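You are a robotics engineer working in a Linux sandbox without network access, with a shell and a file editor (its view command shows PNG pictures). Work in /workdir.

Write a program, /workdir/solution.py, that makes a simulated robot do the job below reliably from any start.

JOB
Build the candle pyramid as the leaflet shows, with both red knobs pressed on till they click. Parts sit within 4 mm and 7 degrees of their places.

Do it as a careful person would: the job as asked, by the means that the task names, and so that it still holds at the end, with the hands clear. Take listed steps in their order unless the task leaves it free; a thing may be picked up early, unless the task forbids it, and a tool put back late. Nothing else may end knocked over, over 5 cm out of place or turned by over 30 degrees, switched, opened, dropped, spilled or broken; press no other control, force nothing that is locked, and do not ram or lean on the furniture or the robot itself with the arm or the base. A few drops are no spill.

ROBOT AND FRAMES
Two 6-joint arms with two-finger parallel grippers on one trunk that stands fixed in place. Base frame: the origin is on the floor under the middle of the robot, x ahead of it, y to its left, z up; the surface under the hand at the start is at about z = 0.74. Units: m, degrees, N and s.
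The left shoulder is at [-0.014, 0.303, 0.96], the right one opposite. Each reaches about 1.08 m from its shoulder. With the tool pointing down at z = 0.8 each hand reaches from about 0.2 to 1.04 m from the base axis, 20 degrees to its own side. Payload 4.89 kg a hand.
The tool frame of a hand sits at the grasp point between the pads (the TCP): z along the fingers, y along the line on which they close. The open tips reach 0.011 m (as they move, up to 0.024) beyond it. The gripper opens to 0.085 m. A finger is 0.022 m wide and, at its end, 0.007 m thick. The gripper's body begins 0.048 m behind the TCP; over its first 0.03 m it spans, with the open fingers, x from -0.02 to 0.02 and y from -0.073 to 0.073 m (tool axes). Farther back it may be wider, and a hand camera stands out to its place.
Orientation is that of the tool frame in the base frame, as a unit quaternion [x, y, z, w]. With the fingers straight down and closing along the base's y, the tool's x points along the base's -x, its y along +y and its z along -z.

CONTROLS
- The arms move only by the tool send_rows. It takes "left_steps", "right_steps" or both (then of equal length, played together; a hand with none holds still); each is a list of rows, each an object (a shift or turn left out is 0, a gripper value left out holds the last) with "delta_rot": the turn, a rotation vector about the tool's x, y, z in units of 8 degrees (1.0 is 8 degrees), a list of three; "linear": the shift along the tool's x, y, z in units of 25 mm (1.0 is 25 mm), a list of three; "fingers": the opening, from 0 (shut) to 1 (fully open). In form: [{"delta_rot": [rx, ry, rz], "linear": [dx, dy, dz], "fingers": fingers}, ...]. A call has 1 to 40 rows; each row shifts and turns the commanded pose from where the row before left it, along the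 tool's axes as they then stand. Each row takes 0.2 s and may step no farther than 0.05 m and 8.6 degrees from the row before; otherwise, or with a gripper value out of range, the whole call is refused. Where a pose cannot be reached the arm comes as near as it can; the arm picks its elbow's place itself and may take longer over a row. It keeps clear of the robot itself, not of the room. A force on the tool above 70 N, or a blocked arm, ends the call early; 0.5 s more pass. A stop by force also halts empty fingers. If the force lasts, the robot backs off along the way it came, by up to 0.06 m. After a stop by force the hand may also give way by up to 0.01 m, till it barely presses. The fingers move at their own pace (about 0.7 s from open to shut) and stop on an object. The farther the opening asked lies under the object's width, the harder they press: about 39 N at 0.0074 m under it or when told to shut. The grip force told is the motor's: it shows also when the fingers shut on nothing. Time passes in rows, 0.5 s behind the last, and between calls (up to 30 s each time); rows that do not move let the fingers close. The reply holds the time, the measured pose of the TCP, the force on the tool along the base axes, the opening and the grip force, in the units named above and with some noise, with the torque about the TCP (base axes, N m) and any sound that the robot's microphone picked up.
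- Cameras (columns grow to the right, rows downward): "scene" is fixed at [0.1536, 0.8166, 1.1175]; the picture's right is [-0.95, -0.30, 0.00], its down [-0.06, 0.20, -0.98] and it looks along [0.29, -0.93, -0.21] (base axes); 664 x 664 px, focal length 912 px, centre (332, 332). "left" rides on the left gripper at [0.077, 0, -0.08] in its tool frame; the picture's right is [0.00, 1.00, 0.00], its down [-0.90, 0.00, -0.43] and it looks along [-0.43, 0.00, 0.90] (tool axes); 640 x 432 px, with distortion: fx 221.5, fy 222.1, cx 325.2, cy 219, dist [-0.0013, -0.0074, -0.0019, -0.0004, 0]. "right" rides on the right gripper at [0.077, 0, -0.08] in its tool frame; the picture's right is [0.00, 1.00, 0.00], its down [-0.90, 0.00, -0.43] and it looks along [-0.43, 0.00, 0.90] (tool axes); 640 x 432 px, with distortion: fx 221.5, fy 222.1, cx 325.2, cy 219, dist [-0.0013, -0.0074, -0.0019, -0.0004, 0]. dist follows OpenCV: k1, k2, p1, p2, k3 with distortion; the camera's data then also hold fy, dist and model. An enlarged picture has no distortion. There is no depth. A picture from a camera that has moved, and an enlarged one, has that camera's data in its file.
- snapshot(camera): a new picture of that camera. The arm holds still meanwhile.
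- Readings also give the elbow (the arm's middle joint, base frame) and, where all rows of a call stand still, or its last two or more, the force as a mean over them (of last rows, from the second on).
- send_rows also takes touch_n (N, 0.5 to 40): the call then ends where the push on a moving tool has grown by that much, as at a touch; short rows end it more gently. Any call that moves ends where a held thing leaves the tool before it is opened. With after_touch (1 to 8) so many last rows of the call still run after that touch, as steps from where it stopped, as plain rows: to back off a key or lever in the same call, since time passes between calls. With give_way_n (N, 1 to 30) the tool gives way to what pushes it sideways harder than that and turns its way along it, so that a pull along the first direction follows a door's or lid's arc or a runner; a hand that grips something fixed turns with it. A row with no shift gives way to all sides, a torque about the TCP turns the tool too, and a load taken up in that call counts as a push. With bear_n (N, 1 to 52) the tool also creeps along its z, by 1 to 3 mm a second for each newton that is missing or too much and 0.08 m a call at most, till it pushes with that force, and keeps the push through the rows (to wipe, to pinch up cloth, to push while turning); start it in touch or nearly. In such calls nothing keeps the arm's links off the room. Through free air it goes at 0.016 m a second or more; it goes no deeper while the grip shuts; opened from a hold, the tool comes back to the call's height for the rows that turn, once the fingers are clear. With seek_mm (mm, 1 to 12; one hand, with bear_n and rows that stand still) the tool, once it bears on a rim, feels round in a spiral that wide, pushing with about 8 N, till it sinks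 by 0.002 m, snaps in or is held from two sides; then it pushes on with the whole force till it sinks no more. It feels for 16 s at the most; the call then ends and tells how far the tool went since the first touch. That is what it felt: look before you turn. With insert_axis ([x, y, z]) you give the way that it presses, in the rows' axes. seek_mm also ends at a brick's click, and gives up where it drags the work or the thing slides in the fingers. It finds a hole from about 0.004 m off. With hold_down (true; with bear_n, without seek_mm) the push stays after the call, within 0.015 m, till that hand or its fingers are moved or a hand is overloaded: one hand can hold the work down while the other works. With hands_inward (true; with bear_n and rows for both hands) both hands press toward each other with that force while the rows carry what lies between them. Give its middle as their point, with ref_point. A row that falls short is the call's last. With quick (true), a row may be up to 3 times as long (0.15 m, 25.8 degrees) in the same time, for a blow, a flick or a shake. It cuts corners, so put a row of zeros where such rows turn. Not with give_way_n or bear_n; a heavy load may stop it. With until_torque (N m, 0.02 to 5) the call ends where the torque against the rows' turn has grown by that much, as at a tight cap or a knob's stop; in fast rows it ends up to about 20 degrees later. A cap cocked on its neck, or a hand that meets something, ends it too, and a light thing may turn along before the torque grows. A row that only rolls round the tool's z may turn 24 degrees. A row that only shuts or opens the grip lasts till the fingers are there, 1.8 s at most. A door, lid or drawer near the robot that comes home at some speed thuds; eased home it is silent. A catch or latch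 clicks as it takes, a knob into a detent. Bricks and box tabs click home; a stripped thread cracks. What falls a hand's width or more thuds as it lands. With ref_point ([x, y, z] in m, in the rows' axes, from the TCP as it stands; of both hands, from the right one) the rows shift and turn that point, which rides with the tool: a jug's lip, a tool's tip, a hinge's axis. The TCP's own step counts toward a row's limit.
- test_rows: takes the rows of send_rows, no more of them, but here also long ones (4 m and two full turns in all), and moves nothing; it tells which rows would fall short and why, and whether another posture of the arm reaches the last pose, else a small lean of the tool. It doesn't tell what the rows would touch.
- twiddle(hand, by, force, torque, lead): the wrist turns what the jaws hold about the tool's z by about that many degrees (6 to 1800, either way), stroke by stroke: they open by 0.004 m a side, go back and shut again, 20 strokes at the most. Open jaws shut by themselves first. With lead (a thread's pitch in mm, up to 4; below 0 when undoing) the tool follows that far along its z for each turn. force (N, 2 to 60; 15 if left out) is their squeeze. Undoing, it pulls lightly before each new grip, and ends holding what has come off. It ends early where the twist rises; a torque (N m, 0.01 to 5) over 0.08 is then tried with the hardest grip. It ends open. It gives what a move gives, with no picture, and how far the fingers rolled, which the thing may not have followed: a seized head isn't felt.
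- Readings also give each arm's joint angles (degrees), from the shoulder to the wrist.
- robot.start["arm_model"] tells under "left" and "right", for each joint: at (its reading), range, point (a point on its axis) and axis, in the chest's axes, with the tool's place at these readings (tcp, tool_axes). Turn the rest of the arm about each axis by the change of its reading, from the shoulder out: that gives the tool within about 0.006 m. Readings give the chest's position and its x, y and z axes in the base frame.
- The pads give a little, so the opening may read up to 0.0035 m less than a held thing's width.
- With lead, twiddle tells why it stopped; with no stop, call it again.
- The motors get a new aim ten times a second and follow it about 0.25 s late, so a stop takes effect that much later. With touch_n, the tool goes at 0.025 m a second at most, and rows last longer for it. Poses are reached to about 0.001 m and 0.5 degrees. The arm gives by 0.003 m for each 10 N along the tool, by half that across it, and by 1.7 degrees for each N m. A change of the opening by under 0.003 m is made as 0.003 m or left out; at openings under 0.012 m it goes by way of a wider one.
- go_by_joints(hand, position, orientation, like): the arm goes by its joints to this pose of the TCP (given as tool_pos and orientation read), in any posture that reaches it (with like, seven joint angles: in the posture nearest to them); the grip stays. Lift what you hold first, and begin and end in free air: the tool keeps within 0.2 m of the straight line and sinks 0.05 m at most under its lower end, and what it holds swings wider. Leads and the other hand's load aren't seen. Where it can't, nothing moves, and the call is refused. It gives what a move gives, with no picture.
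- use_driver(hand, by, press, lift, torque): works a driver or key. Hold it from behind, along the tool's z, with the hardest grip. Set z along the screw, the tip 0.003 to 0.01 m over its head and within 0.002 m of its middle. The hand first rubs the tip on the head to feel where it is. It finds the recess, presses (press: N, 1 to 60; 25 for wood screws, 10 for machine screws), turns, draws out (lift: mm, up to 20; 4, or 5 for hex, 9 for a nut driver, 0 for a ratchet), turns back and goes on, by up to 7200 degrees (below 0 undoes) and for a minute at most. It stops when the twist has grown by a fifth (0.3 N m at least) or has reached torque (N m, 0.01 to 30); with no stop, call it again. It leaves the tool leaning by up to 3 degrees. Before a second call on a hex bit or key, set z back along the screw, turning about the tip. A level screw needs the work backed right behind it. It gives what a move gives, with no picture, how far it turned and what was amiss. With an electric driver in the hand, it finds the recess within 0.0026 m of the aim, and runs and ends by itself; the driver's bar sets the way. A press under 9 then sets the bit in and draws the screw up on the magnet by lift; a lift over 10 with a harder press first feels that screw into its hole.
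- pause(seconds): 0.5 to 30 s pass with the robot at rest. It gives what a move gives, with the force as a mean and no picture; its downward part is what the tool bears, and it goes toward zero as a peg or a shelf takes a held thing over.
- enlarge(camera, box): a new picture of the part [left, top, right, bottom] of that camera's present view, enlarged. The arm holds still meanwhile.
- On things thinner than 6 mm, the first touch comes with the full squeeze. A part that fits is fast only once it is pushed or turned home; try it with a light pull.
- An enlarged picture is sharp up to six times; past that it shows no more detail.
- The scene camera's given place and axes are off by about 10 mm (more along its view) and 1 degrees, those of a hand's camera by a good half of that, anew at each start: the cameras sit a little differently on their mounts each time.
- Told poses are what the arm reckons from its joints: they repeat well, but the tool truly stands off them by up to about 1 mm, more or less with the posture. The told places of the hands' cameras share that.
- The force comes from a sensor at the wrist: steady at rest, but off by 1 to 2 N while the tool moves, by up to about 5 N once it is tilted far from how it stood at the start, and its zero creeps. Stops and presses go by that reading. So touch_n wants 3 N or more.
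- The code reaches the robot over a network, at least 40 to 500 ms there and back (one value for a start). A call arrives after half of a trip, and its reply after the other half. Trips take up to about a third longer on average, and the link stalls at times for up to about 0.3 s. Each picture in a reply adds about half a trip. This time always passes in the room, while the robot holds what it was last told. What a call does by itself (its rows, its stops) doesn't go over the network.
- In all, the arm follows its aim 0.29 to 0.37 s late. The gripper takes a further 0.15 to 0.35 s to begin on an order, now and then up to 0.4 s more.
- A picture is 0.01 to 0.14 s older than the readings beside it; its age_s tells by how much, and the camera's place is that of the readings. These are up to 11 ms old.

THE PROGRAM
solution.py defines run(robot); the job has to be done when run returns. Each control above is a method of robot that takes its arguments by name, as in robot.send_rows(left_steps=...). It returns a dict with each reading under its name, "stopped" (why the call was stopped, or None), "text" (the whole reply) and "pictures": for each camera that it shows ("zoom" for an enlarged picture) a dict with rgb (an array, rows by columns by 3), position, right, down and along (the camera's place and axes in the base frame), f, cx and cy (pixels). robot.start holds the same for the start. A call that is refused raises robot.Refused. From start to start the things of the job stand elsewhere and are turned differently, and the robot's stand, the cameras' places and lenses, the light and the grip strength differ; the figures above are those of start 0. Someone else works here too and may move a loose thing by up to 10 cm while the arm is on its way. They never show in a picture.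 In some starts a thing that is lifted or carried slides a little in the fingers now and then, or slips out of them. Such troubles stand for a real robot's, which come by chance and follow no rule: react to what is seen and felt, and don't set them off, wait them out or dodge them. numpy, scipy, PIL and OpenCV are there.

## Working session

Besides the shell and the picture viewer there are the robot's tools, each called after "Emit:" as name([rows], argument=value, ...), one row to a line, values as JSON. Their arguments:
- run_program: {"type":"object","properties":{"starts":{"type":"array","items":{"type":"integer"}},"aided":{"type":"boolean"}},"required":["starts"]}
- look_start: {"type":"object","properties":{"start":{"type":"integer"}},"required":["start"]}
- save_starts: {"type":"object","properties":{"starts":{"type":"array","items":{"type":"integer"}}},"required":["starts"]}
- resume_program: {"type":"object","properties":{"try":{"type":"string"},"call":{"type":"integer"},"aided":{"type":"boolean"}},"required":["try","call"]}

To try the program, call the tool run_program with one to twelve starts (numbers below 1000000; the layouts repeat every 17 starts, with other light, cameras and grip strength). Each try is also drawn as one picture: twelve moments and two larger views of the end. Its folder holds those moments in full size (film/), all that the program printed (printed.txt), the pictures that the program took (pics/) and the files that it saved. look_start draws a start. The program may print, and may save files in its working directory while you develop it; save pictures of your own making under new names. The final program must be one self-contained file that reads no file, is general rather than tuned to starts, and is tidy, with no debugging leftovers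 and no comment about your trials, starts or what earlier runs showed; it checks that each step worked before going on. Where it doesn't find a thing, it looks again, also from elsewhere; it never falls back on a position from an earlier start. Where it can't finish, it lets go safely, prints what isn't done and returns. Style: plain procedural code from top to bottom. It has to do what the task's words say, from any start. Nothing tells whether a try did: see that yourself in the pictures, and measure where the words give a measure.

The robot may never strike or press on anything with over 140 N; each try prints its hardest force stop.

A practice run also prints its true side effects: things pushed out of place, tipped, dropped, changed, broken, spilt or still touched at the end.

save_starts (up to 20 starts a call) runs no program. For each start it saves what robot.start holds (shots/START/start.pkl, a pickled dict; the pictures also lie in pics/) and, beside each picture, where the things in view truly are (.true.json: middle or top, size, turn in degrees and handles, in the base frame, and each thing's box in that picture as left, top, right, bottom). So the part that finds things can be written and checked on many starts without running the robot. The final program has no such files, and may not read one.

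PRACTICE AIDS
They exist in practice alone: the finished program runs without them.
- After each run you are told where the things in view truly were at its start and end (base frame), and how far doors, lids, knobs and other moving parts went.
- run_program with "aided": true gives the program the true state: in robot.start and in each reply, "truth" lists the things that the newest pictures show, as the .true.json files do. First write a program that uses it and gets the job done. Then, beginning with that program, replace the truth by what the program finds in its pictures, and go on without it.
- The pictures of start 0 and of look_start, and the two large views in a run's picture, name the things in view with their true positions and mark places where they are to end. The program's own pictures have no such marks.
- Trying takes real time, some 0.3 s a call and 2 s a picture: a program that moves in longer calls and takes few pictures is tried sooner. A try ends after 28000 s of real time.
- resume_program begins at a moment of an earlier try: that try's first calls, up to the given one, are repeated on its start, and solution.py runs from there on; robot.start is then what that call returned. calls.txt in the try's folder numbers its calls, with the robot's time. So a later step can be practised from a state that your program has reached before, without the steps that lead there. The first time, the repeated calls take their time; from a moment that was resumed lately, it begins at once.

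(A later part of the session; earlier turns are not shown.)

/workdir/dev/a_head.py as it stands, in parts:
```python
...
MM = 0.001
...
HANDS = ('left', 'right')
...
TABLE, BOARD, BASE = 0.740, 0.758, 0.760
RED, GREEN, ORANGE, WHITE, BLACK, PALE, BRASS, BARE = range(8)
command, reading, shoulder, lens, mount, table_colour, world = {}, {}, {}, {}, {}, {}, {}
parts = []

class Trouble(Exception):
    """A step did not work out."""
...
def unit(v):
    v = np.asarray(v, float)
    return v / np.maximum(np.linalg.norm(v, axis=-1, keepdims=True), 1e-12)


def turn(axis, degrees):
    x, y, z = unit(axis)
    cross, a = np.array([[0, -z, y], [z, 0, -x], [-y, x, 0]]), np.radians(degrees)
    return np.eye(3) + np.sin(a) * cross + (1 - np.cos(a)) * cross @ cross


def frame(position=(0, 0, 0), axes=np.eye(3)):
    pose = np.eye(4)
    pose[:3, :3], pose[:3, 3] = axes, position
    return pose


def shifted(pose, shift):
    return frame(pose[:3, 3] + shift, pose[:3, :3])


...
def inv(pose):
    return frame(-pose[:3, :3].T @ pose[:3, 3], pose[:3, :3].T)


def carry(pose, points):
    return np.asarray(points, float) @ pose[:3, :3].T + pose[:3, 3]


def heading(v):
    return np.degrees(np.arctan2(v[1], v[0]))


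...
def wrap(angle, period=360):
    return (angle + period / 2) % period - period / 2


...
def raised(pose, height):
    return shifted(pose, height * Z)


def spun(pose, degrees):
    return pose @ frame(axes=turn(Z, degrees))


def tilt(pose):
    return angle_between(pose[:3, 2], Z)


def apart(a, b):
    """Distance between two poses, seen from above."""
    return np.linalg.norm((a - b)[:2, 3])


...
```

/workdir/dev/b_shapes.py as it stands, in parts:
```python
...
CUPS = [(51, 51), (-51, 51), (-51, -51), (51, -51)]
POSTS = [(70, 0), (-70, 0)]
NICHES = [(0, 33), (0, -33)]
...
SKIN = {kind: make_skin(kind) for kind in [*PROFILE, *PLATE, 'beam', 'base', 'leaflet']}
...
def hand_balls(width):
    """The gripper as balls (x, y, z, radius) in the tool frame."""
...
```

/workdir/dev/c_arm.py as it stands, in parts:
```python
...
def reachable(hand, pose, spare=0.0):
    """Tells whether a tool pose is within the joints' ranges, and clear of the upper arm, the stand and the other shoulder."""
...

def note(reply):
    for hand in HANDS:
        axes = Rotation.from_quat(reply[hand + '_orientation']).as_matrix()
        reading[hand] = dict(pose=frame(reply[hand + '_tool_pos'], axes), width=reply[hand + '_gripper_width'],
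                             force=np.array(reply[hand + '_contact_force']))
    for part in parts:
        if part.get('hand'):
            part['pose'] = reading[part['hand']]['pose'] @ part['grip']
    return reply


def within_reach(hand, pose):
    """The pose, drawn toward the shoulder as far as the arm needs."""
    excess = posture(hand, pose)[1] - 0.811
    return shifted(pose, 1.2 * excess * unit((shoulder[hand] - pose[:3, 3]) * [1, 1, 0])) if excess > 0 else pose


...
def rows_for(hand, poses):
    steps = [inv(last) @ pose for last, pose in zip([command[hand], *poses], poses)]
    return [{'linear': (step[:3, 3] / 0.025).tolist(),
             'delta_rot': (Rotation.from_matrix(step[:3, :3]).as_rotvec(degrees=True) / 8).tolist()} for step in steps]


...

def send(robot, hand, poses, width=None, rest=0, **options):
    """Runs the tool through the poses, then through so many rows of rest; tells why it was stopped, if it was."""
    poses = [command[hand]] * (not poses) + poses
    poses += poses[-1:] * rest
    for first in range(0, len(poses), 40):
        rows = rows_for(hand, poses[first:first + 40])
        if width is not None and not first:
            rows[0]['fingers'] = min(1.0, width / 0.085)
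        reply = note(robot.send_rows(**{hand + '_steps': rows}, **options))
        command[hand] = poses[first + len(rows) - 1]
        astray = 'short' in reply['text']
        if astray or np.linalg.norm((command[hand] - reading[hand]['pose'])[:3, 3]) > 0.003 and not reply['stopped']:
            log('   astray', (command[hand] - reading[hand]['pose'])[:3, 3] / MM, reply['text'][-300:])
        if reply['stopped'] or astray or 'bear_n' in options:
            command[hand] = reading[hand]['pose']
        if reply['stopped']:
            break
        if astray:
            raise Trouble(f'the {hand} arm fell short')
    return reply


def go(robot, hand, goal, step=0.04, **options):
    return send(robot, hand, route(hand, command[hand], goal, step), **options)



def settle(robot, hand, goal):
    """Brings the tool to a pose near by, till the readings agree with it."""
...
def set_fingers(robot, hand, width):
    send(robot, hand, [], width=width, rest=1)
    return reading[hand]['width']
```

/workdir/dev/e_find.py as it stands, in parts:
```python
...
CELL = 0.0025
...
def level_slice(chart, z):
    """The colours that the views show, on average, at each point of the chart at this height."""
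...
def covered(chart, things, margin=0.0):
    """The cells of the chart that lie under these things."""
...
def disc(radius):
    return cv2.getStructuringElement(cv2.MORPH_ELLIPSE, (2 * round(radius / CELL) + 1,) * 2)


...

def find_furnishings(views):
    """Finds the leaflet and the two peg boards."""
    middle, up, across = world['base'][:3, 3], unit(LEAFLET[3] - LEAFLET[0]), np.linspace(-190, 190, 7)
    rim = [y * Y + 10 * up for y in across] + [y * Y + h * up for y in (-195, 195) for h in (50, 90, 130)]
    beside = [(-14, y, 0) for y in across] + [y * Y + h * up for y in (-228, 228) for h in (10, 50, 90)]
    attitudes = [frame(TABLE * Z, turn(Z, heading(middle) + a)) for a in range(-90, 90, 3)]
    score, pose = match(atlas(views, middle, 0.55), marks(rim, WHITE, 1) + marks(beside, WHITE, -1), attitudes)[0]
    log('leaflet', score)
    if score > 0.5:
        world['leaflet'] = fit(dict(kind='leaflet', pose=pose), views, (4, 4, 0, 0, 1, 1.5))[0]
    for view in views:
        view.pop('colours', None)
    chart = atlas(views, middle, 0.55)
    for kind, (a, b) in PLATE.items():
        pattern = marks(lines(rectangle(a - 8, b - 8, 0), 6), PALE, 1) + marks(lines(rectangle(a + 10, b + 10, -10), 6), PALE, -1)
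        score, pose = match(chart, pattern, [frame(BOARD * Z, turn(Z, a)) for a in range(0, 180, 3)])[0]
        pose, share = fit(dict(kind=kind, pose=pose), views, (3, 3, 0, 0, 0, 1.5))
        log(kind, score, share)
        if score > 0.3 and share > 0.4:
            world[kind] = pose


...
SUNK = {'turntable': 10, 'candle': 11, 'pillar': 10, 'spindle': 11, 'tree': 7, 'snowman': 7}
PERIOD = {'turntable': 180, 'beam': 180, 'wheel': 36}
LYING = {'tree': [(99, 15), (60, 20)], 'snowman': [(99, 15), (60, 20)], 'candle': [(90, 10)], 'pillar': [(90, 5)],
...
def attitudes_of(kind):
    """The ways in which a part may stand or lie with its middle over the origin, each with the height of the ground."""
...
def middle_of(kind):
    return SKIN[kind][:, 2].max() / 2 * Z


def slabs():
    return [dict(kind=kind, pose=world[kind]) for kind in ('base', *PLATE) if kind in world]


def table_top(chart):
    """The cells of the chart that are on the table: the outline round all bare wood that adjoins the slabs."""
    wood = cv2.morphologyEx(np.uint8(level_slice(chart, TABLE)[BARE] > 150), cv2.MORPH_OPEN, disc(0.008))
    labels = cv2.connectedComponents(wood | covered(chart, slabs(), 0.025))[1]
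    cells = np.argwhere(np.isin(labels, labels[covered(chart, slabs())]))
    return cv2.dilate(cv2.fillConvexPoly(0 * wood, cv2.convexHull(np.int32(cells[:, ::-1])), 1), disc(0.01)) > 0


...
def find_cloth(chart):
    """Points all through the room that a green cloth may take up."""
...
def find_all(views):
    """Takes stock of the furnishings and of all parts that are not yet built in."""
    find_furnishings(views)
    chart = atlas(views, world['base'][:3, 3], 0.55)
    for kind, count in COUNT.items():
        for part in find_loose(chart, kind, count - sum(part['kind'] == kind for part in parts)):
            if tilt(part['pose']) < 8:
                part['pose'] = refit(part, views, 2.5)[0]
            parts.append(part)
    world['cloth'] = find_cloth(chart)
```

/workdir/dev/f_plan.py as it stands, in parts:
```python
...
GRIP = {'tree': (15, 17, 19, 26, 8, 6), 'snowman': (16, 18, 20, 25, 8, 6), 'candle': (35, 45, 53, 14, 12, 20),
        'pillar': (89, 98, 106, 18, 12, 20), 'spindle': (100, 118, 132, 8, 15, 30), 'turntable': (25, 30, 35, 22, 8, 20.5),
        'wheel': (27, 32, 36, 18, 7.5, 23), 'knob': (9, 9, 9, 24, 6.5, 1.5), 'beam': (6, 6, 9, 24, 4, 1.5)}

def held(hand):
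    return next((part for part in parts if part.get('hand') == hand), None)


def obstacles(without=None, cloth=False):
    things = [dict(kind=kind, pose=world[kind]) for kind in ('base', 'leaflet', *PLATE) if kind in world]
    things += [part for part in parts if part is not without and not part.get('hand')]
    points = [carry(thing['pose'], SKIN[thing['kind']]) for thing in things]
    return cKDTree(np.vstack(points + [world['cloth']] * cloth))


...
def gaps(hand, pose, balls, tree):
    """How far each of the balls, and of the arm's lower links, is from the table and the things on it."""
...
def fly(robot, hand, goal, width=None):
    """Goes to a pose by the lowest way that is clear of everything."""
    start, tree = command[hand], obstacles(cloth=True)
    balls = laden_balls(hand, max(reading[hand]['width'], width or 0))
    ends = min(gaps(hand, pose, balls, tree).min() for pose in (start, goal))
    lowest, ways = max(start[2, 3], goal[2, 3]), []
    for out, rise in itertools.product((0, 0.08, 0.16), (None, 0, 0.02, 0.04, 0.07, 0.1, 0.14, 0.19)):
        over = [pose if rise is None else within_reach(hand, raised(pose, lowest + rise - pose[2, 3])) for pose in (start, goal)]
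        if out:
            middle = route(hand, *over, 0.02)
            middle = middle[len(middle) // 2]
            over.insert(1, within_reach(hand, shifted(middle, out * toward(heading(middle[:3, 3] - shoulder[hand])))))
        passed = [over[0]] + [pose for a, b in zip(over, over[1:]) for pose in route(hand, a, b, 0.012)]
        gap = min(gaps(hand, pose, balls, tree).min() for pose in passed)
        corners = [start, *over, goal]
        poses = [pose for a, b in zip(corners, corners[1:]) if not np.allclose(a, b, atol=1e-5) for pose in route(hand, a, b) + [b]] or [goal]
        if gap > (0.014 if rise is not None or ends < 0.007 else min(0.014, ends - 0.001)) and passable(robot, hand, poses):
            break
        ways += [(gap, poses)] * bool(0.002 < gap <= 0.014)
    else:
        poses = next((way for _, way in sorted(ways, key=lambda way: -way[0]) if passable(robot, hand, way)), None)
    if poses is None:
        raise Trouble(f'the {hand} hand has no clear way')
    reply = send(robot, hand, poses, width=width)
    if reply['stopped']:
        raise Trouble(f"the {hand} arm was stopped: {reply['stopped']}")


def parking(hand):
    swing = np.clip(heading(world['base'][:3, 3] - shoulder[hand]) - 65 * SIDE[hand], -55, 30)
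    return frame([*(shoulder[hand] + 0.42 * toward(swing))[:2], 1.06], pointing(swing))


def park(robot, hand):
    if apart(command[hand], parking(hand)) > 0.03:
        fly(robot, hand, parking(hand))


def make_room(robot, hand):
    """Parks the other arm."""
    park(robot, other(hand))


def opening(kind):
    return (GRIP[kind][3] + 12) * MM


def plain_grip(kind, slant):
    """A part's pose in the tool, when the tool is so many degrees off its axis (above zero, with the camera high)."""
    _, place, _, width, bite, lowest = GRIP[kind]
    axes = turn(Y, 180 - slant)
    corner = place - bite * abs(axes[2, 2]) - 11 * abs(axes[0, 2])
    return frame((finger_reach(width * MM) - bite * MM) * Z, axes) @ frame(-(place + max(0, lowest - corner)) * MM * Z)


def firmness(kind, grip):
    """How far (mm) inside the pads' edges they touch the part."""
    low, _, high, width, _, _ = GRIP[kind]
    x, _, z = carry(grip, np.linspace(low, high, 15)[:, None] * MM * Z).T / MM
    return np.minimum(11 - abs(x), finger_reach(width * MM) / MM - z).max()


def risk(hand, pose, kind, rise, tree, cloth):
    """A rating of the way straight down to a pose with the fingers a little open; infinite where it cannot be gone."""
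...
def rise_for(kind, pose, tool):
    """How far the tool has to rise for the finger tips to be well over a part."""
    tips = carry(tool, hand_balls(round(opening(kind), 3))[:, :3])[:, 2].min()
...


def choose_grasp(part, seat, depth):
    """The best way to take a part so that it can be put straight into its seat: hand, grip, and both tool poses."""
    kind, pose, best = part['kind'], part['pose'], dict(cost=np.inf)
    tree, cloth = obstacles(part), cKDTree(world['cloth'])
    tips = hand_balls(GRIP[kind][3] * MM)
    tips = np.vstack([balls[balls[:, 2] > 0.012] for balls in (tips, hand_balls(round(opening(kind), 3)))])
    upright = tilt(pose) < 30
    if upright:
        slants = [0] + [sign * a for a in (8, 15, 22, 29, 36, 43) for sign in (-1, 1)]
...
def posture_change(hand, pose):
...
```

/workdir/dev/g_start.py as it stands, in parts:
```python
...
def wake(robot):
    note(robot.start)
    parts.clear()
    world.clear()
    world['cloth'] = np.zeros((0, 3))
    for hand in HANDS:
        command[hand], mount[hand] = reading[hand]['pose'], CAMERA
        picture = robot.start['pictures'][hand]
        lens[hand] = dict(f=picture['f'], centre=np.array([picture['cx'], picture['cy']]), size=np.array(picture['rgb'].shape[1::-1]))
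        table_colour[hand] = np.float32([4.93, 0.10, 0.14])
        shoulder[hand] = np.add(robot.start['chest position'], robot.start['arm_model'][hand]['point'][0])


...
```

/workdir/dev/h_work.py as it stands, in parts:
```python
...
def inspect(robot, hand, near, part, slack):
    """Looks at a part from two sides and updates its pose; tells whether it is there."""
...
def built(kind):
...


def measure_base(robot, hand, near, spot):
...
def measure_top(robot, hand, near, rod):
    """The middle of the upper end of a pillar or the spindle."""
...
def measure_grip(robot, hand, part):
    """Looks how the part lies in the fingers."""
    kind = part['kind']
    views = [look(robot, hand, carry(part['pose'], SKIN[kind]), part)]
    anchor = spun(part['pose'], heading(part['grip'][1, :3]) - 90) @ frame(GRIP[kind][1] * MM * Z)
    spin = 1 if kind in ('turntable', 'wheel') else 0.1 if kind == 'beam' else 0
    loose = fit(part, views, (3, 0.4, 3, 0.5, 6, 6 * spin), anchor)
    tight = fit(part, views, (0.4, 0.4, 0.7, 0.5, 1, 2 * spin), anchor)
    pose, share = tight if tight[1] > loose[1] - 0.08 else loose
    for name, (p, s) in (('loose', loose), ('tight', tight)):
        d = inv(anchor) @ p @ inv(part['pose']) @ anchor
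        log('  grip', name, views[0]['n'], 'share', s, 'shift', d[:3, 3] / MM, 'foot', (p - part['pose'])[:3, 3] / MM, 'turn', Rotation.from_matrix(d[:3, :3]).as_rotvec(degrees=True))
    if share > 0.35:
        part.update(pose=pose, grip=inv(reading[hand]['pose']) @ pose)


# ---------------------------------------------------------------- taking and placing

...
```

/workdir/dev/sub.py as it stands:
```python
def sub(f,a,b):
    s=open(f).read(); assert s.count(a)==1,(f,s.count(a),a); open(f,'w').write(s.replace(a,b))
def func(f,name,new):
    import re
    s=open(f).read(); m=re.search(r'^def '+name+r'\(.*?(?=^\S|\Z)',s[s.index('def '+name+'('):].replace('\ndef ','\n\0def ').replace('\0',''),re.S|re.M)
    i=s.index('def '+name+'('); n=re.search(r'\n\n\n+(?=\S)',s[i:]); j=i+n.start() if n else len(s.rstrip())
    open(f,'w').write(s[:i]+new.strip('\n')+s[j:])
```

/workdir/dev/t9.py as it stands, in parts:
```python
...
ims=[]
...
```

```bash
cd /workdir/dev; python3 - <<'E'
from sub import *
func('f_plan.py','choose_grasp','''
def choose_grasp(part, seat, depth, limit=np.inf):
    """The best way to take a part so that it can be put straight into a seat: hand, grip, and both tool poses."""
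    kind, pose, best = part['kind'], part['pose'], dict(cost=limit)
    tree, cloth = obstacles(part), cKDTree(world['cloth'])
    tips = hand_balls(GRIP[kind][3] * MM)
    tips = np.vstack([balls[balls[:, 2] > 0.012] for balls in (tips, hand_balls(round(opening(kind), 3)))])
    if tilt(pose) < 30:
        spins = np.arange(0, 360, 180 if kind == 'beam' else 15)
    else:
        spins = heading(pose[2, :3]) + np.array([0, 12, -12, 25, -25, 180, 192, 168, 205, 155])
    effort = {a: 0.00035 * ((tilt(pose) - a) ** 2 + (tilt(seat) - a) ** 2) + 0.004 * a for a in np.arange(0, 100, 7.5)}
    slants = [sign * a for a in sorted(effort, key=effort.get) for sign in ((-1, 1) if a else (1,)) if abs(tilt(seat) - a) < 70]
    for slant, hand in itertools.product(slants, HANDS):
        rough = effort[abs(slant)] + 0.3 * (apart(command[hand], parking(hand)) < 0.03)
        places = {}
        for spin in spins:
            tool = spun(pose, spin) @ inv(plain_grip(kind, slant))
            if rough > best['cost'] or tool[2, 2] > -0.4 or not reachable(hand, tool):
                continue
            for _ in range(5):
                tool = raised(tool, max(0, 0.0013 - gaps(hand, tool, tips, tree).min()))
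            grip, rise = inv(tool) @ pose, rise_for(kind, pose, tool)
            firm = firmness(kind, grip)
            cost = rough + 0.25 * max(0, 6.5 - firm) ** 2 + 0.002 * posture_change(hand, tool)
            cost += sum(0.7 for tried in part.get('tried', ()) if tried[0] == hand and (tried[1] * tool)[:3, :3].sum() > 2.7)
            if firm > 2 and cost < best['cost']:
                cost += risk(hand, tool, kind, rise, tree, cloth)
            if firm <= 2 or cost >= best['cost']:
                continue
            for turned in np.arange(0, 360, PERIOD[kind]) if kind in PERIOD else np.arange(0, 360, 15) - spin:
                key = (round(turned + spin) % 360, *np.round(grip[:3, 3], 3))
                if key not in places:
                    place = spun(seat, turned) @ inv(grip)
                    lift = max(rise_for(kind, seat, place), depth + 0.015)
                    places[key] = place, risk(hand, raised(place, 0.003 if kind in FIGURES else 0.001), kind, lift, tree, cloth)
                if cost + places[key][1] < best['cost']:
                    best = dict(cost=cost + places[key][1], hand=hand, grip=grip, pick=tool, rise=rise, place=places[key][0],
                                turned=turned, slant=slant, firm=firm)
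    return best if 'hand' in best else None


def resting_places(part):
    """Poses in which a part can be laid down on a clear spot of the table, nearest to the base first."""
    kind, things = part['kind'], np.vstack([obstacles(part, cloth=True).data])
    room = cKDTree(things[:, :2]).query(world['table'])[0] - np.linalg.norm(SKIN[kind] - middle_of(kind), axis=1).max()
    spots = sorted(world['table'][room > 0.025], key=lambda spot: np.linalg.norm(spot - world['base'][:2, 3]))
    chosen = []
    for spot in spots:
        if len(chosen) < 5 and all(np.linalg.norm(spot - earlier) > 0.07 for earlier in chosen):
            chosen.append(spot)
    attitude = next(pose for pose, ground in attitudes_of(kind) if ground == TABLE)
    return [frame([*spot, 0], turn(Z, a)) @ attitude for spot in chosen for a in range(0, 360, 30)]


def choose_relay(part, seat, depth, limit):
    """A pose on the table from which a part is much easier to put into its seat, and the way to lay it there."""
    best = None, None
    for rest in resting_places(part):
        kept, part['pose'] = part['pose'], rest
        onward = choose_grasp(part, seat, depth, min(limit, 3))
        part['pose'] = kept
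        plan = onward and choose_grasp(part, rest, 0, limit - onward['cost'])
        if plan:
            best, limit = (rest, plan), plan['cost'] + onward['cost'] - 0.3
    return best
''')
sub('e_find.py',"PERIOD = {","FIGURES = ('tree', 'snowman')\nPERIOD = {")
sub('e_find.py',"    world['cloth'] = find_cloth(chart)","""    world['cloth'] = find_cloth(chart)
    bare = (level_slice(chart, TABLE)[BARE] > 100) & table_top(chart)
    bare = cv2.morphologyEx(np.uint8(bare | covered(chart, slabs() + parts, 0.02)), cv2.MORPH_CLOSE, disc(0.01))
    world['table'] = chart['corner'] + 4 * CELL * np.argwhere(cv2.erode(bare, disc(0.045), borderValue=0)[::4, ::4])""")
E
cat t9.py; cat t11.py
```

```text
from off import *
import off
out=[]
def lg(*a):
    if a[0]=='  found': out.append((a[1],a[2],a[3],a[4]))
off.log=lg
ims=[]
for s in range(102,119):
    V=state(f'*_start{s}'); t=time.time(); out.clear(); find_all(V)
    print(s,end=' ')
    for k,sc,c,tl in out:
        T=[x for x in truth(s) if NAMES.get(x['name'])==k]
        print(f"{k[:2]}{sc*100:.0f}/{min([np.linalg.norm(c-x['centre'])/MM for x in T]+[99]):.0f}"+(f'@{tl}' if tl else ''),end=' ')
    print(len(world['cloth']),round(world['cloth'][:,2].max(),3),round(time.time()-t,1))
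    pickle.dump((dict(world),list(parts)),open(f'/workdir/v/world{s%17}.pkl','wb'))
    if s in (102,104,110,115):
        ch=atlas(V,world['base'][:3,3],0.55)
        im=np.zeros((440,440,3),np.uint8); im[table_top(ch)]=60; im[covered(ch,slabs())]=120; im[covered(ch,parts)]=(0,0,255)
        for p in world['cloth']:
            i,j=((p[:2]-ch['corner'])/CELL+.5).astype(int); im[i:i+2,j:j+2]=(0,int(60+(p[2]-.74)*1400),0)
        ims.append(im[::-1,::-1].copy())
mont(ims,'/workdir/v/a.png',4,440)
from off import *
import off
SEATS={'turntable':[((0,0,-7.8),10)],'tree':[((0,33,4.2),7)],'snowman':[((0,-33,4.2),7)],'candle':[((x,y,-10),11) for x,y in CUPS],'pillar':[((x,y,-10),10) for x,y in POSTS],'spindle':[((0,0,12),19)],'beam':[((0,0,100),52)],'knob':[((x,y,112),10) for x,y in POSTS],'wheel':[((0,0,140),12)]}
for s in map(int,sys.argv[1:]):
    w,P=pickle.load(open(f'/workdir/v/world{s}.pkl','rb')); world.clear(); world.update(w); parts[:]=P
    if world['base'][:3,1]@world['base'][:3,3]<0: world['base']=spun(world['base'],180)
    for h in HANDS: command[h]=parking(h)
    t=time.time(); print(s,end=': ')
    for kind,seats in SEATS.items():
        for off_,d in seats:
            part=[p for p in parts if p['kind']==kind and not p.get('placed')][0]
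            seat=world['base']@frame(np.array(off_)*MM)
            g=choose_grasp(part,seat,d*MM)
            print(kind[:2],'NONE' if g is None else f"{g['hand'][0]}{g['slant']}/{g['cost']:.1f}"+(f"/f{g['firm']:.1f}" if g['firm']<5.5 else ''),end=' | ')
            part.update(pose=seat,placed=True)
    print(round(time.time()-t,1),flush=True)
```

```bash
cd /workdir/dev; python3 - <<'E'
from sub import *
sub('t9.py',"""        ims.append(im[::-1,::-1].copy())""","""        for p in world['table']:
            i,j=((p[:2]-ch['corner'])/CELL+.5).astype(int); im[i,j]=255
        ims.append(im[::-1,::-1].copy())""")
sub('t11.py',"""            print(kind[:2],'NONE'""","""            if g is None or g['cost']>3.3:
                t1=time.time(); rest,r=choose_relay(part,seat,d*MM,np.inf if g is None else g['cost']+0.5)
                print('[relay',None if r is None else (r['hand'],float(r['slant']),round(float(r['cost']),1),rest[:2,3].round(2),round(heading(rest[:3,2]))),round(time.time()-t1,1),end='] ')
            print(kind[:2],'NONE'""")
E
python3 t9.py | cut -c1-200; (python3 t11.py $(seq 0 8) > /tmp/a.txt 2>&1 & python3 t11.py $(seq 9 16) > /tmp/b.txt 2>&1; wait); cat /tmp/a.txt /tmp/b.txt | cut -c1-330
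```

```text
102 tu88/5 be85/2 ca81/4 ca81/4 ca77/4 ca77/4 kn85/2 kn85/2 wh76/5 sp56/1 pi63/4 pi63/1 tr71/2@99 sn51/4@99 10674 0.872 12.8
103 tu88/2 be85/2 ca84/4 ca82/4 ca81/4 ca80/4 kn84/1 kn82/1 wh79/2 sp74/1 pi76/2 pi68/4 tr53/2 sn47/4 9564 0.872 14.0
104 tu88/1 be83/2 ca86/4 ca85/4 ca84/4 ca80/4 kn78/2 kn67/1 wh74/3 sp77/1 pi76/3 pi69/2 tr70/3@99 sn59/6@60 10126 0.872 13.6
105 tu89/3 be84/1 ca86/4 ca83/4 ca80/4 ca79/4 kn83/2 kn81/2 wh81/5 sp77/2 pi75/1 pi74/1 tr60/3@99 sn44/5 9658 0.872 13.6
106 tu88/3 be85/1 ca77/4 ca77/4 ca74/4 ca71/4 kn85/2 kn83/2 wh78/2 sp55/2 pi67/1 pi57/3 tr60/2@99 sn39/4@99 8813 0.872 13.1
107 tu88/6 be86/1 ca85/4 ca85/4 ca84/4 ca82/4 kn83/1 kn82/2 wh81/6 sp76/1 pi80/1 pi70/2 tr68/2@99 sn57/2@99 9488 0.872 12.7
108 tu88/5 be87/3 ca82/4 ca81/4 ca77/4 ca74/4 kn83/3 kn80/1 wh74/1 sp69/0 pi78/1 pi64/5 tr67/2@99 sn57/2@99 10508 0.872 12.4
109 tu89/2 be87/0 ca85/4 ca84/4 ca82/4 ca76/4 kn85/2 kn84/1 wh81/0 sp79/2 pi74/4 pi73/3 tr69/3@99 sn48/1@99 10260 0.872 12.0
110 tu88/7 be85/2 ca84/4 ca83/4 ca82/4 ca77/4 kn85/1 kn75/1 wh78/3 sp77/1 pi75/1 pi73/3 tr57/7@60 sn61/2@99 10008 0.872 12.3
111 tu88/2 be86/2 ca79/4 ca77/4 ca76/4 ca73/4 kn80/3 kn77/3 wh72/5 sp61/3 pi72/2 pi67/4 tr69/2@99 sn45/3 9564 0.872 13.0
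112 tu88/5 be87/2 ca84/4 ca84/4 ca83/4 ca81/4 kn83/2 kn81/3 wh79/3 sp71/2 pi73/3 pi69/3 tr61/3@99 sn56/3@99 9769 0.872 12.4
113 tu89/4 be88/2 ca84/4 ca83/4 ca82/4 ca77/4 kn86/3 kn85/1 wh72/2 sp70/2 pi76/4 pi75/1 tr72/2@99 sn46/2@99 10262 0.872 12.1
114 tu88/6 be86/1 ca85/5 ca84/4 ca82/4 ca80/4 kn85/2 kn70/2 wh79/2 sp74/1 pi74/6 pi71/3 tr61/3@99 sn56/2@99 9775 0.872 12.0
115 tu88/2 be84/2 ca77/4 ca74/4 ca74/4 ca73/4 kn86/1 kn76/2 wh74/5 sp53/1 pi65/6 pi59/2 tr58/3 sn61/6 8223 0.872 13.9
116 tu88/2 be85/2 ca83/4 ca82/4 ca79/4 ca78/4 kn84/1 kn79/3 wh75/4 sp68/1 pi76/3 pi71/3 tr53/4 sn49/2@99 9344 0.872 13.1
117 tu89/1 be85/3 ca83/4 ca81/4 ca81/4 ca77/4 kn79/2 kn79/2 wh81/5 sp76/1 pi75/4 pi68/4 tr65/2@99 sn45/3@99 9613 0.872 11.6
118 tu89/4 be87/1 ca84/4 ca84/4 ca78/4 ca76/4 kn81/1 kn73/1 wh77/5 sp74/1 pi78/3 pi65/2 tr67/1@99 sn44/5@99 10269 0.872 11.2
0: tu r0.0/0.3 | [relay ('right', 97.5, 0.9, array([ 0.62, -0.44]), 60) 16.5] tr NONE | sn r-60.0/3.2 | ca r0.0/0.4 | ca r0.0/0.3 | ca r0.0/0.4 | ca l0.0/0.3 | pi r0.0/0.3 | pi l0.0/0.3 | sp r0.0/0.3 | be r0.0/0.8 | kn r0.0/0.6 | kn r0.0/0.7 | wh r0.0/0.3 | 21.3
1: tu r0.0/0.3 | tr r7.5/0.8 | sn r0.0/0.7 | ca r0.0/0.3 | ca r0.0/0.3 | ca r0.0/0.3 | ca l0.0/0.3 | pi l0.0/0.3 | pi l0.0/0.3 | sp r0.0/0.3 | be r0.0/0.8 | kn r0.0/0.7 | kn r0.0/0.6 | wh r-15.0/0.6 | 8.1
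2: tu r0.0/0.3 | tr l-52.5/2.8 | sn l-37.5/2.5/f4.5 | ca r0.0/0.3 | ca r0.0/0.3 | ca r0.0/0.3 | ca r0.0/0.3 | pi l0.0/0.3 | pi l0.0/0.3 | sp r0.0/0.3 | be r0.0/0.7 | kn r-7.5/0.8 | kn r-7.5/0.7 | wh r-37.5/1.6 | 5.5
3: tu r0.0/0.3 | tr l52.5/2.8 | sn r0.0/0.6 | ca r-7.5/0.4 | ca r0.0/0.3 | ca r0.0/0.3 | ca r0.0/0.3 | pi l0.0/0.3 | pi l0.0/0.3 | sp r0.0/0.3 | be r0.0/0.8 | kn r0.0/0.7 | kn r0.0/0.7 | wh r-15.0/0.6 | 6.0
4: tu r0.0/0.3 | tr r-45.0/2.6 | [relay ('right', -97.5, 1.0, array([ 0.34, -0.4 ]), 0) 12.7] sn NONE | ca r0.0/0.3 | ca l0.0/0.3 | ca r0.0/0.4 | ca r0.0/0.4 | pi r0.0/0.3 | pi r0.0/0.3 | sp r0.0/0.3 | be r0.0/0.8 | kn r0.0/0.6 | kn r0.0/0.7 | wh r0.0/0.3 | 17.9
5: tu l0.0/0.3 | tr l-52.5/2.7 | sn l-52.5/2.6 | ca l0.0/0.4 | ca l0.0/0.4 | ca l0.0/0.3 | ca r0.0/0.3 | pi l0.0/0.3 | pi l0.0/0.3 | sp l0.0/0.3 | be l0.0/0.6 | kn r0.0/0.6 | kn r0.0/0.7 | wh l-15.0/0.6 | 4.6
6: tu r0.0/0.3 | [relay ('left', -97.5, 3.7, array([ 0.58, -0.07]), 30) 25.1] tr NONE | sn l-52.5/2.7 | ca r0.0/0.3 | ca r0.0/0.3 | ca r0.0/0.3 | ca l0.0/0.3 | pi l0.0/0.3 | pi l0.0/0.3 | sp r0.0/0.3 | be r0.0/0.8 | kn r0.0/0.6 | kn r0.0/0.6 | wh r-22.5/0.8 | 29.9
7: tu r0.0/0.3 | tr r52.5/2.6 | [relay ('left', 97.5, 0.9, array([ 0.64, -0.04]), 90) 22.5] sn r-60.0/4.3/f4.2 | ca r0.0/0.3 | ca l0.0/0.3 | ca r0.0/0.3 | ca l0.0/0.3 | pi l0.0/0.3 | pi l0.0/0.3 | sp l0.0/0.3 | be r0.0/0.8 | kn r0.0/0.6 | kn r-7.5/1.0 | wh r-15.0/0.8 | 27.2
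8: tu r0.0/0.3 | tr r-60.0/2.7 | sn l-52.5/2.6 | ca r0.0/0.3 | ca r0.0/0.3 | ca r0.0/0.3 | ca l0.0/0.3 | pi l0.0/0.3 | pi l0.0/0.3 | sp r0.0/0.3 | be r0.0/0.8 | kn r0.0/0.6 | kn r0.0/0.7 | wh r-7.5/0.4 | 5.9
9: tu r0.0/0.3 | [relay ('left', -97.5, 1.1, array([ 0.54, -0.08]), 0) 19.7] tr l-45.0/4.0/f4.3 | sn r0.0/0.6 | ca l0.0/0.3 | ca r0.0/0.3 | ca r0.0/0.3 | ca r0.0/0.3 | pi l0.0/0.3 | pi l0.0/0.3 | sp r0.0/0.3 | be r0.0/0.8 | kn r0.0/0.7 | kn r0.0/0.7 | wh r-22.5/0.8 | 25.3
10: tu r0.0/0.3 | tr l-52.5/2.7 | [relay ('left', -97.5, 1.0, array([ 0.53, -0.07]), 0) 25.8] sn l-45.0/3.3/f5.0 | ca l0.0/0.3 | ca r0.0/0.3 | ca r0.0/0.3 | ca l0.0/0.3 | pi l0.0/0.3 | pi l0.0/0.3 | sp l0.0/0.3 | be r0.0/0.8 | kn r0.0/0.5 | kn r0.0/0.7 | wh r-15.0/0.7 | 30.1
11: tu r0.0/0.3 | tr r-45.0/2.8 | sn r60.0/2.9 | ca r0.0/0.3 | ca r-7.5/0.4 | ca r0.0/0.3 | ca l0.0/0.3 | pi l0.0/0.3 | pi l0.0/0.3 | sp r0.0/0.3 | be r0.0/0.8 | kn r0.0/0.6 | kn r-15.0/1.6/f4.9 | wh r-30.0/1.4 | 5.2
12: tu r0.0/0.3 | tr l-45.0/2.7 | sn l-52.5/2.7 | ca r0.0/0.3 | ca r0.0/0.4 | ca l0.0/0.3 | ca r0.0/0.3 | pi l0.0/0.3 | pi l0.0/0.3 | sp r0.0/0.3 | be r0.0/0.8 | kn r0.0/0.6 | kn r0.0/0.6 | wh r-7.5/0.4 | 5.1
13: tu r0.0/0.3 | tr l-7.5/0.8 | sn r0.0/0.6 | ca r0.0/0.3 | ca r0.0/0.4 | ca r0.0/0.4 | ca l0.0/0.3 | pi r0.0/0.3 | pi r0.0/0.3 | sp r0.0/0.3 | be r0.0/0.7 | kn r0.0/0.6 | kn r0.0/0.6 | wh r0.0/0.3 | 8.1
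14: tu l0.0/0.3 | tr r7.5/0.8 | sn l-52.5/2.7 | ca l0.0/0.3 | ca l0.0/0.4 | ca l0.0/0.4 | ca l0.0/0.3 | pi l0.0/0.3 | pi l0.0/0.3 | sp l0.0/0.3 | be l-7.5/0.7 | kn r0.0/0.5 | kn r-7.5/0.9 | wh r-30.0/1.3 | 6.6
15: tu r0.0/0.3 | [relay ('left', 97.5, 1.0, array([ 0.53, -0.08]), 0) 22.4] tr NONE | sn l-52.5/2.8 | ca r0.0/0.3 | ca r0.0/0.3 | ca l0.0/0.3 | ca r0.0/0.3 | pi l0.0/0.3 | pi l0.0/0.3 | sp l0.0/0.3 | be r0.0/0.8 | kn r0.0/0.6 | kn r0.0/0.7 | wh r-7.5/0.4 | 26.9
16: tu r0.0/0.3 | tr l-52.5/2.7 | [relay ('left', 97.5, 1.0, array([ 0.51, -0.08]), 0) 23.5] sn NONE | ca r0.0/0.3 | ca r0.0/0.3 | ca r0.0/0.3 | ca l0.0/0.3 | pi l0.0/0.3 | pi l0.0/0.3 | sp r0.0/0.3 | be r0.0/0.8 | kn r0.0/0.6 | kn r0.0/0.6 | wh r-7.5/0.4 | 28.4
```

View /workdir/v/a.png

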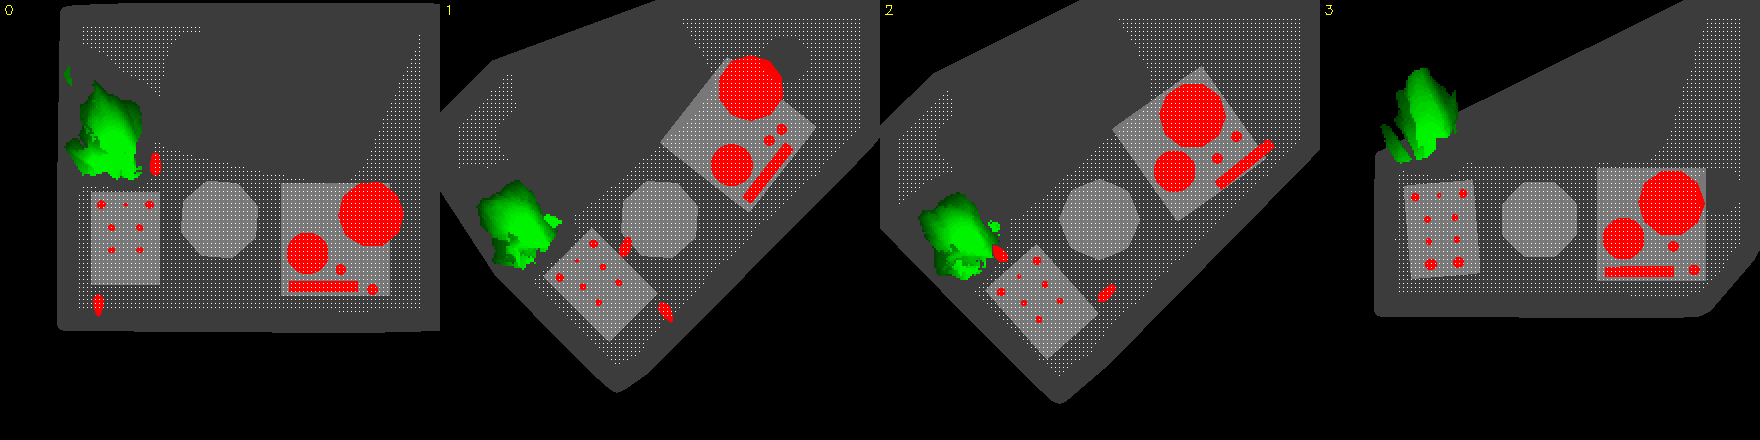

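```bash
cd /workdir/dev; python3 - <<'E'
from sub import *
sub('f_plan.py',"for tried in part.get('tried', ()) if tried[0] == hand and (tried[1] * tool)[:3, :3].sum() > 2.7)","for tried in failed if tried[:2] == (kind, hand) and (tried[2] * tool)[:3, :3].sum() > 2.7)")
sub('a_head.py',"parts = []","parts, failed = [], []")
sub('f_plan.py',"np.vstack([obstacles(part, cloth=True).data])","obstacles(part, cloth=True).data")
sub('f_plan.py',"""            best, limit = (rest, plan), plan['cost'] + onward['cost'] - 0.3
""","""            best, limit = (rest, plan), plan['cost'] + onward['cost'] - 0.3
            if plan['cost'] < 1.3:
                break
""")
sub('f_plan.py',"""    reply = send(robot, hand, poses, width=width)
    if reply['stopped']:
        raise Trouble(f"the {hand} arm was stopped: {reply['stopped']}")""","    send(robot, hand, poses, width=width)")
func('c_arm.py','send','''
def send(robot, hand, poses, width=None, rest=0, **options):
    """Runs the tool through the poses, then through so many rows of rest; tells whether a touch ended it."""
    poses = (poses or [command[hand]]) + (poses or [command[hand]])[-1:] * rest
    for first in range(0, len(poses), 40):
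        rows = rows_for(hand, poses[first:first + 40])
        if width is not None and not first:
            rows[0]['fingers'] = min(1.0, width / 0.085)
        reply = note(robot.send_rows(**{hand + '_steps': rows}, **options))
        goal, part = poses[first + len(rows) - 1], held(hand)
        astray = 'short' in reply['text'] or not options and np.linalg.norm((goal - reading[hand]['pose'])[:3, 3]) > 0.01
        command[hand] = reading[hand]['pose'] if reply['stopped'] or astray else goal
        if astray: log('   astray', (goal - reading[hand]['pose'])[:3, 3] / MM, reply['text'][-300:])
        if part and reading[hand]['width'] < (GRIP[part['kind']][3] - 5) * MM:
            log('   lost', reply['stopped'], reading[hand]['width'])
            forget(part)
            raise Trouble(f"the {part['kind']} slipped out of the fingers")
        if reply['stopped'] and options:
            return True
        if reply['stopped'] or astray:
            raise Trouble(f"the {hand} arm did not get there: {reply['stopped']}")
    return False
''')
sub('c_arm.py',"def note(reply):","""def held(hand):
    return next((part for part in parts if part.get('hand') == hand), None)


def forget(part):
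    parts[:] = [kept for kept in parts if kept is not part]


def note(reply):""")
sub('c_arm.py',"""    for part in parts:
        if part.get('hand'):
            part['pose'] = reading[part['hand']]['pose'] @ part['grip']
    return reply""","""        if held(hand):
            held(hand)['pose'] = reading[hand]['pose'] @ held(hand)['grip']
    return reply""")
sub('f_plan.py','''def held(hand):
    return next((part for part in parts if part.get('hand') == hand), None)


''','')
sub('c_arm.py',"**options)\n\n\n\ndef settle","**options)\n\n\ndef settle")
sub('e_find.py',"None\n\n\n\ndef find_furn","None\n\n\ndef find_furn")
sub('g_start.py',"    parts.clear()\n","    parts.clear()\n    failed.clear()\n")
s=open('h_work.py').read()
i=s.index('# ---------------------------------------------------------------- taking and placing')
open('h_work.py','w').write(s[:i].rstrip()+'\n')
sub('h_work.py',"(3, 0.4, 3, 0.5, 6, 6 * spin)","(3, 0.4, 4, 0.5, 6, 7 * spin)")
sub('h_work.py',"""    if share > 0.35:
        part.update(pose=pose, grip=inv(reading[hand]['pose']) @ pose)""","""    if share > 0.35:
        part.update(pose=pose, grip=inv(reading[hand]['pose']) @ pose)
    return share > 0.35""")
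E
cat > i_hands.py <<'E'


# ---------------------------------------------------------------- taking and placing

def pick(robot, part, plan):
    """Comes down round a part, grips it and lifts it."""
    hand, kind = plan['hand'], part['kind']
    above = raised(plan['pick'], plan['rise'])
    fly(robot, hand, above, width=opening(kind))
    touched = go(robot, hand, plan['pick'], step=0.005, rest=1, touch_n=6)
    short = (reading[hand]['pose'] - plan['pick'])[2, 3]
    if touched: log('  down', touched, (reading[hand]['pose'] - plan['pick'])[:3, 3] / MM, reading[hand]['force'])
    if short < 0.003:
        settle(robot, hand, raised(plan['pick'], short + 0.0005 if touched else 0))
        offset = carry(inv(reading[hand]['pose']), plan['pick'][:3, 3]) * [1, 0, 1]
        width = set_fingers(robot, hand, 0)
        log('  shut', width / MM, reading[hand]['force'], (reading[hand]['pose'] - plan['pick'])[:3, 3] / MM)
        if abs(width - GRIP[kind][3] * MM) < 0.003:
            part.update(hand=hand, grip=shifted(plan['grip'], offset), floor=0, came_from=part['pose'])
            go(robot, hand, above, step=0.008)
            return
        set_fingers(robot, hand, opening(kind))
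    go(robot, hand, above, step=0.01)
    raise Trouble(f'the fingers did not get round the {kind}')


def lower(robot, part, seat, depth):
    """Brings the held part down toward a seat so deep, till it touches; tells how far short of it it ended."""
    hand, goal = part['hand'], seat @ inv(part['grip'])
    go(robot, hand, raised(goal, max(depth + 0.003, (command[hand] - goal)[2, 3])), step=0.02)
    settle(robot, hand, raised(goal, depth + 0.003))
    touched = go(robot, hand, raised(goal, -0.004), step=0.002, rest=2, touch_n=7)
    log('  lower', (part['pose'] - seat)[:3, 3] / MM, reading[hand]['force'], touched)
    return (part['pose'] - seat)[2, 3]


def press(robot, part, seat, force):
    """Pushes the held part on down with up to this force; tells how far short of its seat it is then."""
    hand = part['hand']
    short = (part['pose'] - seat)[2, 3]
    touched = go(robot, hand, raised(command[hand], -short - 0.002 - force * 0.0003), step=0.0012, rest=2, touch_n=force)
    log('  press', force, (part['pose'] - seat)[:3, 3] / MM, reading[hand]['force'], touched, LAST[0]['text'].split('chest axes')[-1][60:])
    return (part['pose'] - seat)[2, 3]


def insert(robot, part, seat, depth):
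    """Puts the held part into a seat, feeling round for the hole if it lands on the rim."""
    hand, kind = part['hand'], part['kind']
    across = unit(command[hand][:3, 1] * [1, 1, 0])
    ahead = np.cross(Z, across)
    for forth, aside in ((0, 0), (1.3, 0), (-1.3, 0), (0, 1.3), (0, -1.3), (2.6, 0), (-2.6, 0)):
        aim = shifted(seat, (forth * ahead + aside * across) * MM)
        short = lower(robot, part, aim, depth)
        if kind in TIGHT and (short > 0.001 or kind == 'knob'):
            short = press(robot, part, aim, 20)
            if short > 0.001 and short < depth - 0.002 or kind == 'knob':
                short = press(robot, part, aim, 38)
        if short < max(depth - 0.003, 0.003):
            return
        go(robot, hand, raised(command[hand], 0.005))
        measure_grip(robot, hand, part)
    raise Trouble(f'the {kind} does not go in')


def let_go(robot, part):
    """Opens the fingers and draws them up clear of the part."""
    hand, kind = part.pop('hand'), part['kind']
    set_fingers(robot, hand, opening(kind))
    go(robot, hand, within_reach(hand, raised(command[hand], rise_for(kind, part['pose'], command[hand]))), step=0.01)


def set_down(robot, part, rest):
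    """Puts the held part down outside the pyramid."""
    hand, kind = part['hand'], part['kind']
    depth = SUNK[kind] * MM if kind in SUNK and tilt(rest) < 8 else 0
    fly(robot, hand, within_reach(hand, raised(rest @ inv(part['grip']), depth + 0.025)))
    measure_grip(robot, hand, part)
    insert(robot, part, rest, depth)
    let_go(robot, part)
    part['floor'] = rest[2, 3] + depth if depth else 0


# ---------------------------------------------------------------- building

# The seats in the leaflet's order: what goes there, what it goes into or onto, its place there and how deep it goes (mm).
SEATS = [(('turntable',), 'base', (0, 0, -8), 10),
         *[(FIGURES, 'turntable', (x, y, 12), 7) for x, y in NICHES],
         *[(('candle',), 'base', (x, y, -10), 11.4) for x, y in CUPS],
         *[(('pillar',), 'base', (x, y, -10), 10) for x, y in POSTS],
         (('spindle',), 'turntable', (0, 0, 20), 19),
         (('beam',), 'base', (0, 0, 100), 22),
         *[(('knob',), 'base', (x, y, 112), 10) for x, y in POSTS],
         (('wheel',), 'base', (0, 0, 138), 14)]
TIGHT = ('candle', 'pillar', 'spindle', 'knob', 'wheel')


def pose_of(seat):
    _, host, place, _ = seat
    pose = world['base'] if host == 'base' else built(host)[0]['pose']
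    return frame(carry(pose, np.multiply(place, MM)), turn(Z, heading(pose[:3, 0])))


def nearest(things, pose):
    return min(things, key=lambda thing: apart(thing['pose'], pose))


def place(robot, part, seat, plan):
    """Carries the held part to its seat, measures both, and puts it in."""
    hand, kind, (_, host, _, depth) = part['hand'], part['kind'], seat
    depth, target = depth * MM, pose_of(seat)
    over = within_reach(hand, raised(spun(target, plan['turned']) @ inv(part['grip']), depth + (0.05 if kind == 'beam' else 0.02)))
    fly(robot, hand, over)
    if host == 'turntable':
        if not inspect(robot, hand, over, built(host)[0], 1.5):
            raise Trouble('the turntable is not where it was')
        target = pose_of(seat)
    elif kind in ('knob', 'wheel'):
        rod = nearest(built('pillar') + built('spindle'), target)
        target = frame(measure_top(robot, hand, over, rod) - depth * Z, target[:3, :3])
    else:
        measure_base(robot, hand, over, target[:3, 3] + depth * Z)
        target = pose_of(seat)
    if kind == 'beam':
        top = measure_top(robot, hand, over, built('spindle')[0])
    fly(robot, hand, over)
    measure_grip(robot, hand, part)
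    target = spun(target, plan['turned'])
    if kind == 'beam':
        insert(robot, part, frame(top - 0.010 * Z, target[:3, :3]), 0.010)
    insert(robot, part, target, depth)
    let_go(robot, part)
    part.update(seat=seat, pose=spun(target, -plan['turned']), floor=target[2, 3] + (depth if kind in SUNK else 0))
    inspect(robot, hand, command[hand], part, 2)
    log('  seated', kind, carry(inv(world['base']), part['pose'][:3, 3]) / MM, wrap(heading(part['pose'][:3, 0]) - heading(world['base'][:3, 0])))


def choose_way(part, seat):
    """The plan for a part, and the resting place that it leads to if the part has to be gripped anew."""
    target, depth = pose_of(seat), seat[3] * MM
    plan = choose_grasp(part, target, depth)
    if plan and plan['cost'] < 3.4:
        return None, plan
    rest, relay = choose_relay(part, target, depth, plan['cost'] + 0.5 if plan else np.inf)
    return (rest, relay) if relay else (None, plan)


def build_one(robot, seat):
    """Takes the part that is easiest to get for a seat, and puts it in or lays it ready."""
    def ease(part):
        plan = choose_grasp(part, pose_of(seat), seat[3] * MM)
        return plan['cost'] if plan else np.inf
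    choice = [part for part in parts if part['kind'] in seat[0] and 'seat' not in part]
    if not choice:
        raise Trouble(f"no {' or '.join(seat[0])} was found")
    part, looked = min(choice, key=ease), []
    while True:
        rest, plan = choose_way(part, seat)
        if not plan:
            raise Trouble(f"the {part['kind']} cannot be taken")
        hand = plan['hand']
        log(part['kind'], seat[2], hand, 'slant', plan['slant'], 'firm', plan['firm'], 'cost', plan['cost'], 'relay' * (rest is not None))
        make_room(robot, hand)
        if hand in looked:
            break
        looked.append(hand)
        if abs(reading[hand]['width'] - 0.06) > 0.01:
            set_fingers(robot, hand, 0.06)
        if not inspect(robot, hand, within_reach(hand, raised(plan['pick'], plan['rise'] + 0.01)), part, 4):
            raise Trouble(f"the {part['kind']} is not where it was")
    failed.append((part['kind'], hand, plan['pick']))
    pick(robot, part, plan)
    if rest is None:
        place(robot, part, seat, plan)
    else:
        set_down(robot, part, spun(rest, plan['turned']))
    failed.pop()


def open_seats():
    return [seat for seat in SEATS if all(part.get('seat') != seat for part in parts)]


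def run(robot):
    try:
        get_ready(robot)
        if world['base'][:3, 1] @ world['base'][:3, 3] < 0 and not built('turntable'):
            world['base'] = spun(world['base'], 180)
        while open_seats():
            checkpoint()
            build_one(robot, open_seats()[0])
        for hand in HANDS:
            park(robot, hand)
    except Trouble as trouble:
        log('TROUBLE', trouble)
        print(trouble)
E
cat > dev.py <<'E'

import pickle, time, os, base64, traceback
np.set_printoptions(precision=2, suppress=True, linewidth=200)
T0 = [time.time(), 0.0, 0, 0]
LAST = [None]
RESUME = None
LOGF = open('log.txt', 'w')
def log(*a):
    print(f'[{T0[1]:.0f}|{T0[3]}]', *[round(float(x), 2) if isinstance(x, (float, np.floating)) else x for x in a], file=LOGF, flush=True)
_look, _note, _run, _get_ready = look, note, run, get_ready
def note(reply):
    T0[1] = reply['time']; LAST[0] = reply; return _note(reply)
def look(robot, hand, points=None, thing=None, margin=0.012):
    v = _look(robot, hand, points, thing, margin); T0[2] += 1; v['n'] = T0[2]
    d = {k: x for k, x in v.items() if k != 'image'}
    d.update(world={k: x for k, x in world.items() if k not in ('cloth', 'table')}, parts=[dict(p) for p in parts], table=dict(table_colour), time=T0[1], thing=thing and dict(thing), mounts=dict(mount))
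    cv2.imwrite(f'v{T0[2]:03d}.png', robot.last['pictures']['zoom']['rgb'][:, :, ::-1]); pickle.dump(d, open(f'v{T0[2]:03d}.pkl', 'wb'))
    return v
STATE = ('command', 'reading', 'shoulder', 'lens', 'mount', 'table_colour', 'world', 'parts', 'failed')
def checkpoint():
    pickle.dump(({k: globals()[k] for k in STATE}, T0), open(f'state{T0[3]}.pkl', 'wb'))
def get_ready(robot):
    if RESUME is None: return _get_ready(robot)
    S, t = pickle.loads(base64.b64decode(RESUME)); T0[1:] = t[1:]
    for k in STATE:
        if isinstance(S[k], dict): globals()[k].update(S[k])
        else: globals()[k][:] = S[k]
    note(robot.start)
class Counted:
    def __init__(s, r): s.r, s.start, s.Refused = r, r.start, r.Refused
    def __getattr__(s, name):
        def call(**k):
            s.last = getattr(s.r, name)(**k); T0[3] += 1; return s.last
        return call
def run(robot):
    try: _run(Counted(robot))
    except Exception: log('CRASH', traceback.format_exc()); raise
    finally: log('real', time.time() - T0[0])
E
cat > resume.sh <<'E'
#!/bin/bash
# usage: resume.sh run call
cd /workdir/dev
python3 -c "
import base64;print('RESUME =',repr(base64.b64encode(open('/workdir/runs/$1/state$2.pkl','rb').read()).decode()))" > /tmp/resume.py
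./build.sh /tmp/resume.py $3
E
cat > show.sh <<'E'
#!/bin/bash
for d in "$@"; do echo == $d; grep -v -E "cal |found|overview|board|leaflet" /workdir/runs/$d/log.txt | sed 's/np.float64//g' | cut -c1-${W:-170}; done
E
chmod +x *.sh; ./build.sh
```

```text
1441 ../solution.py
```

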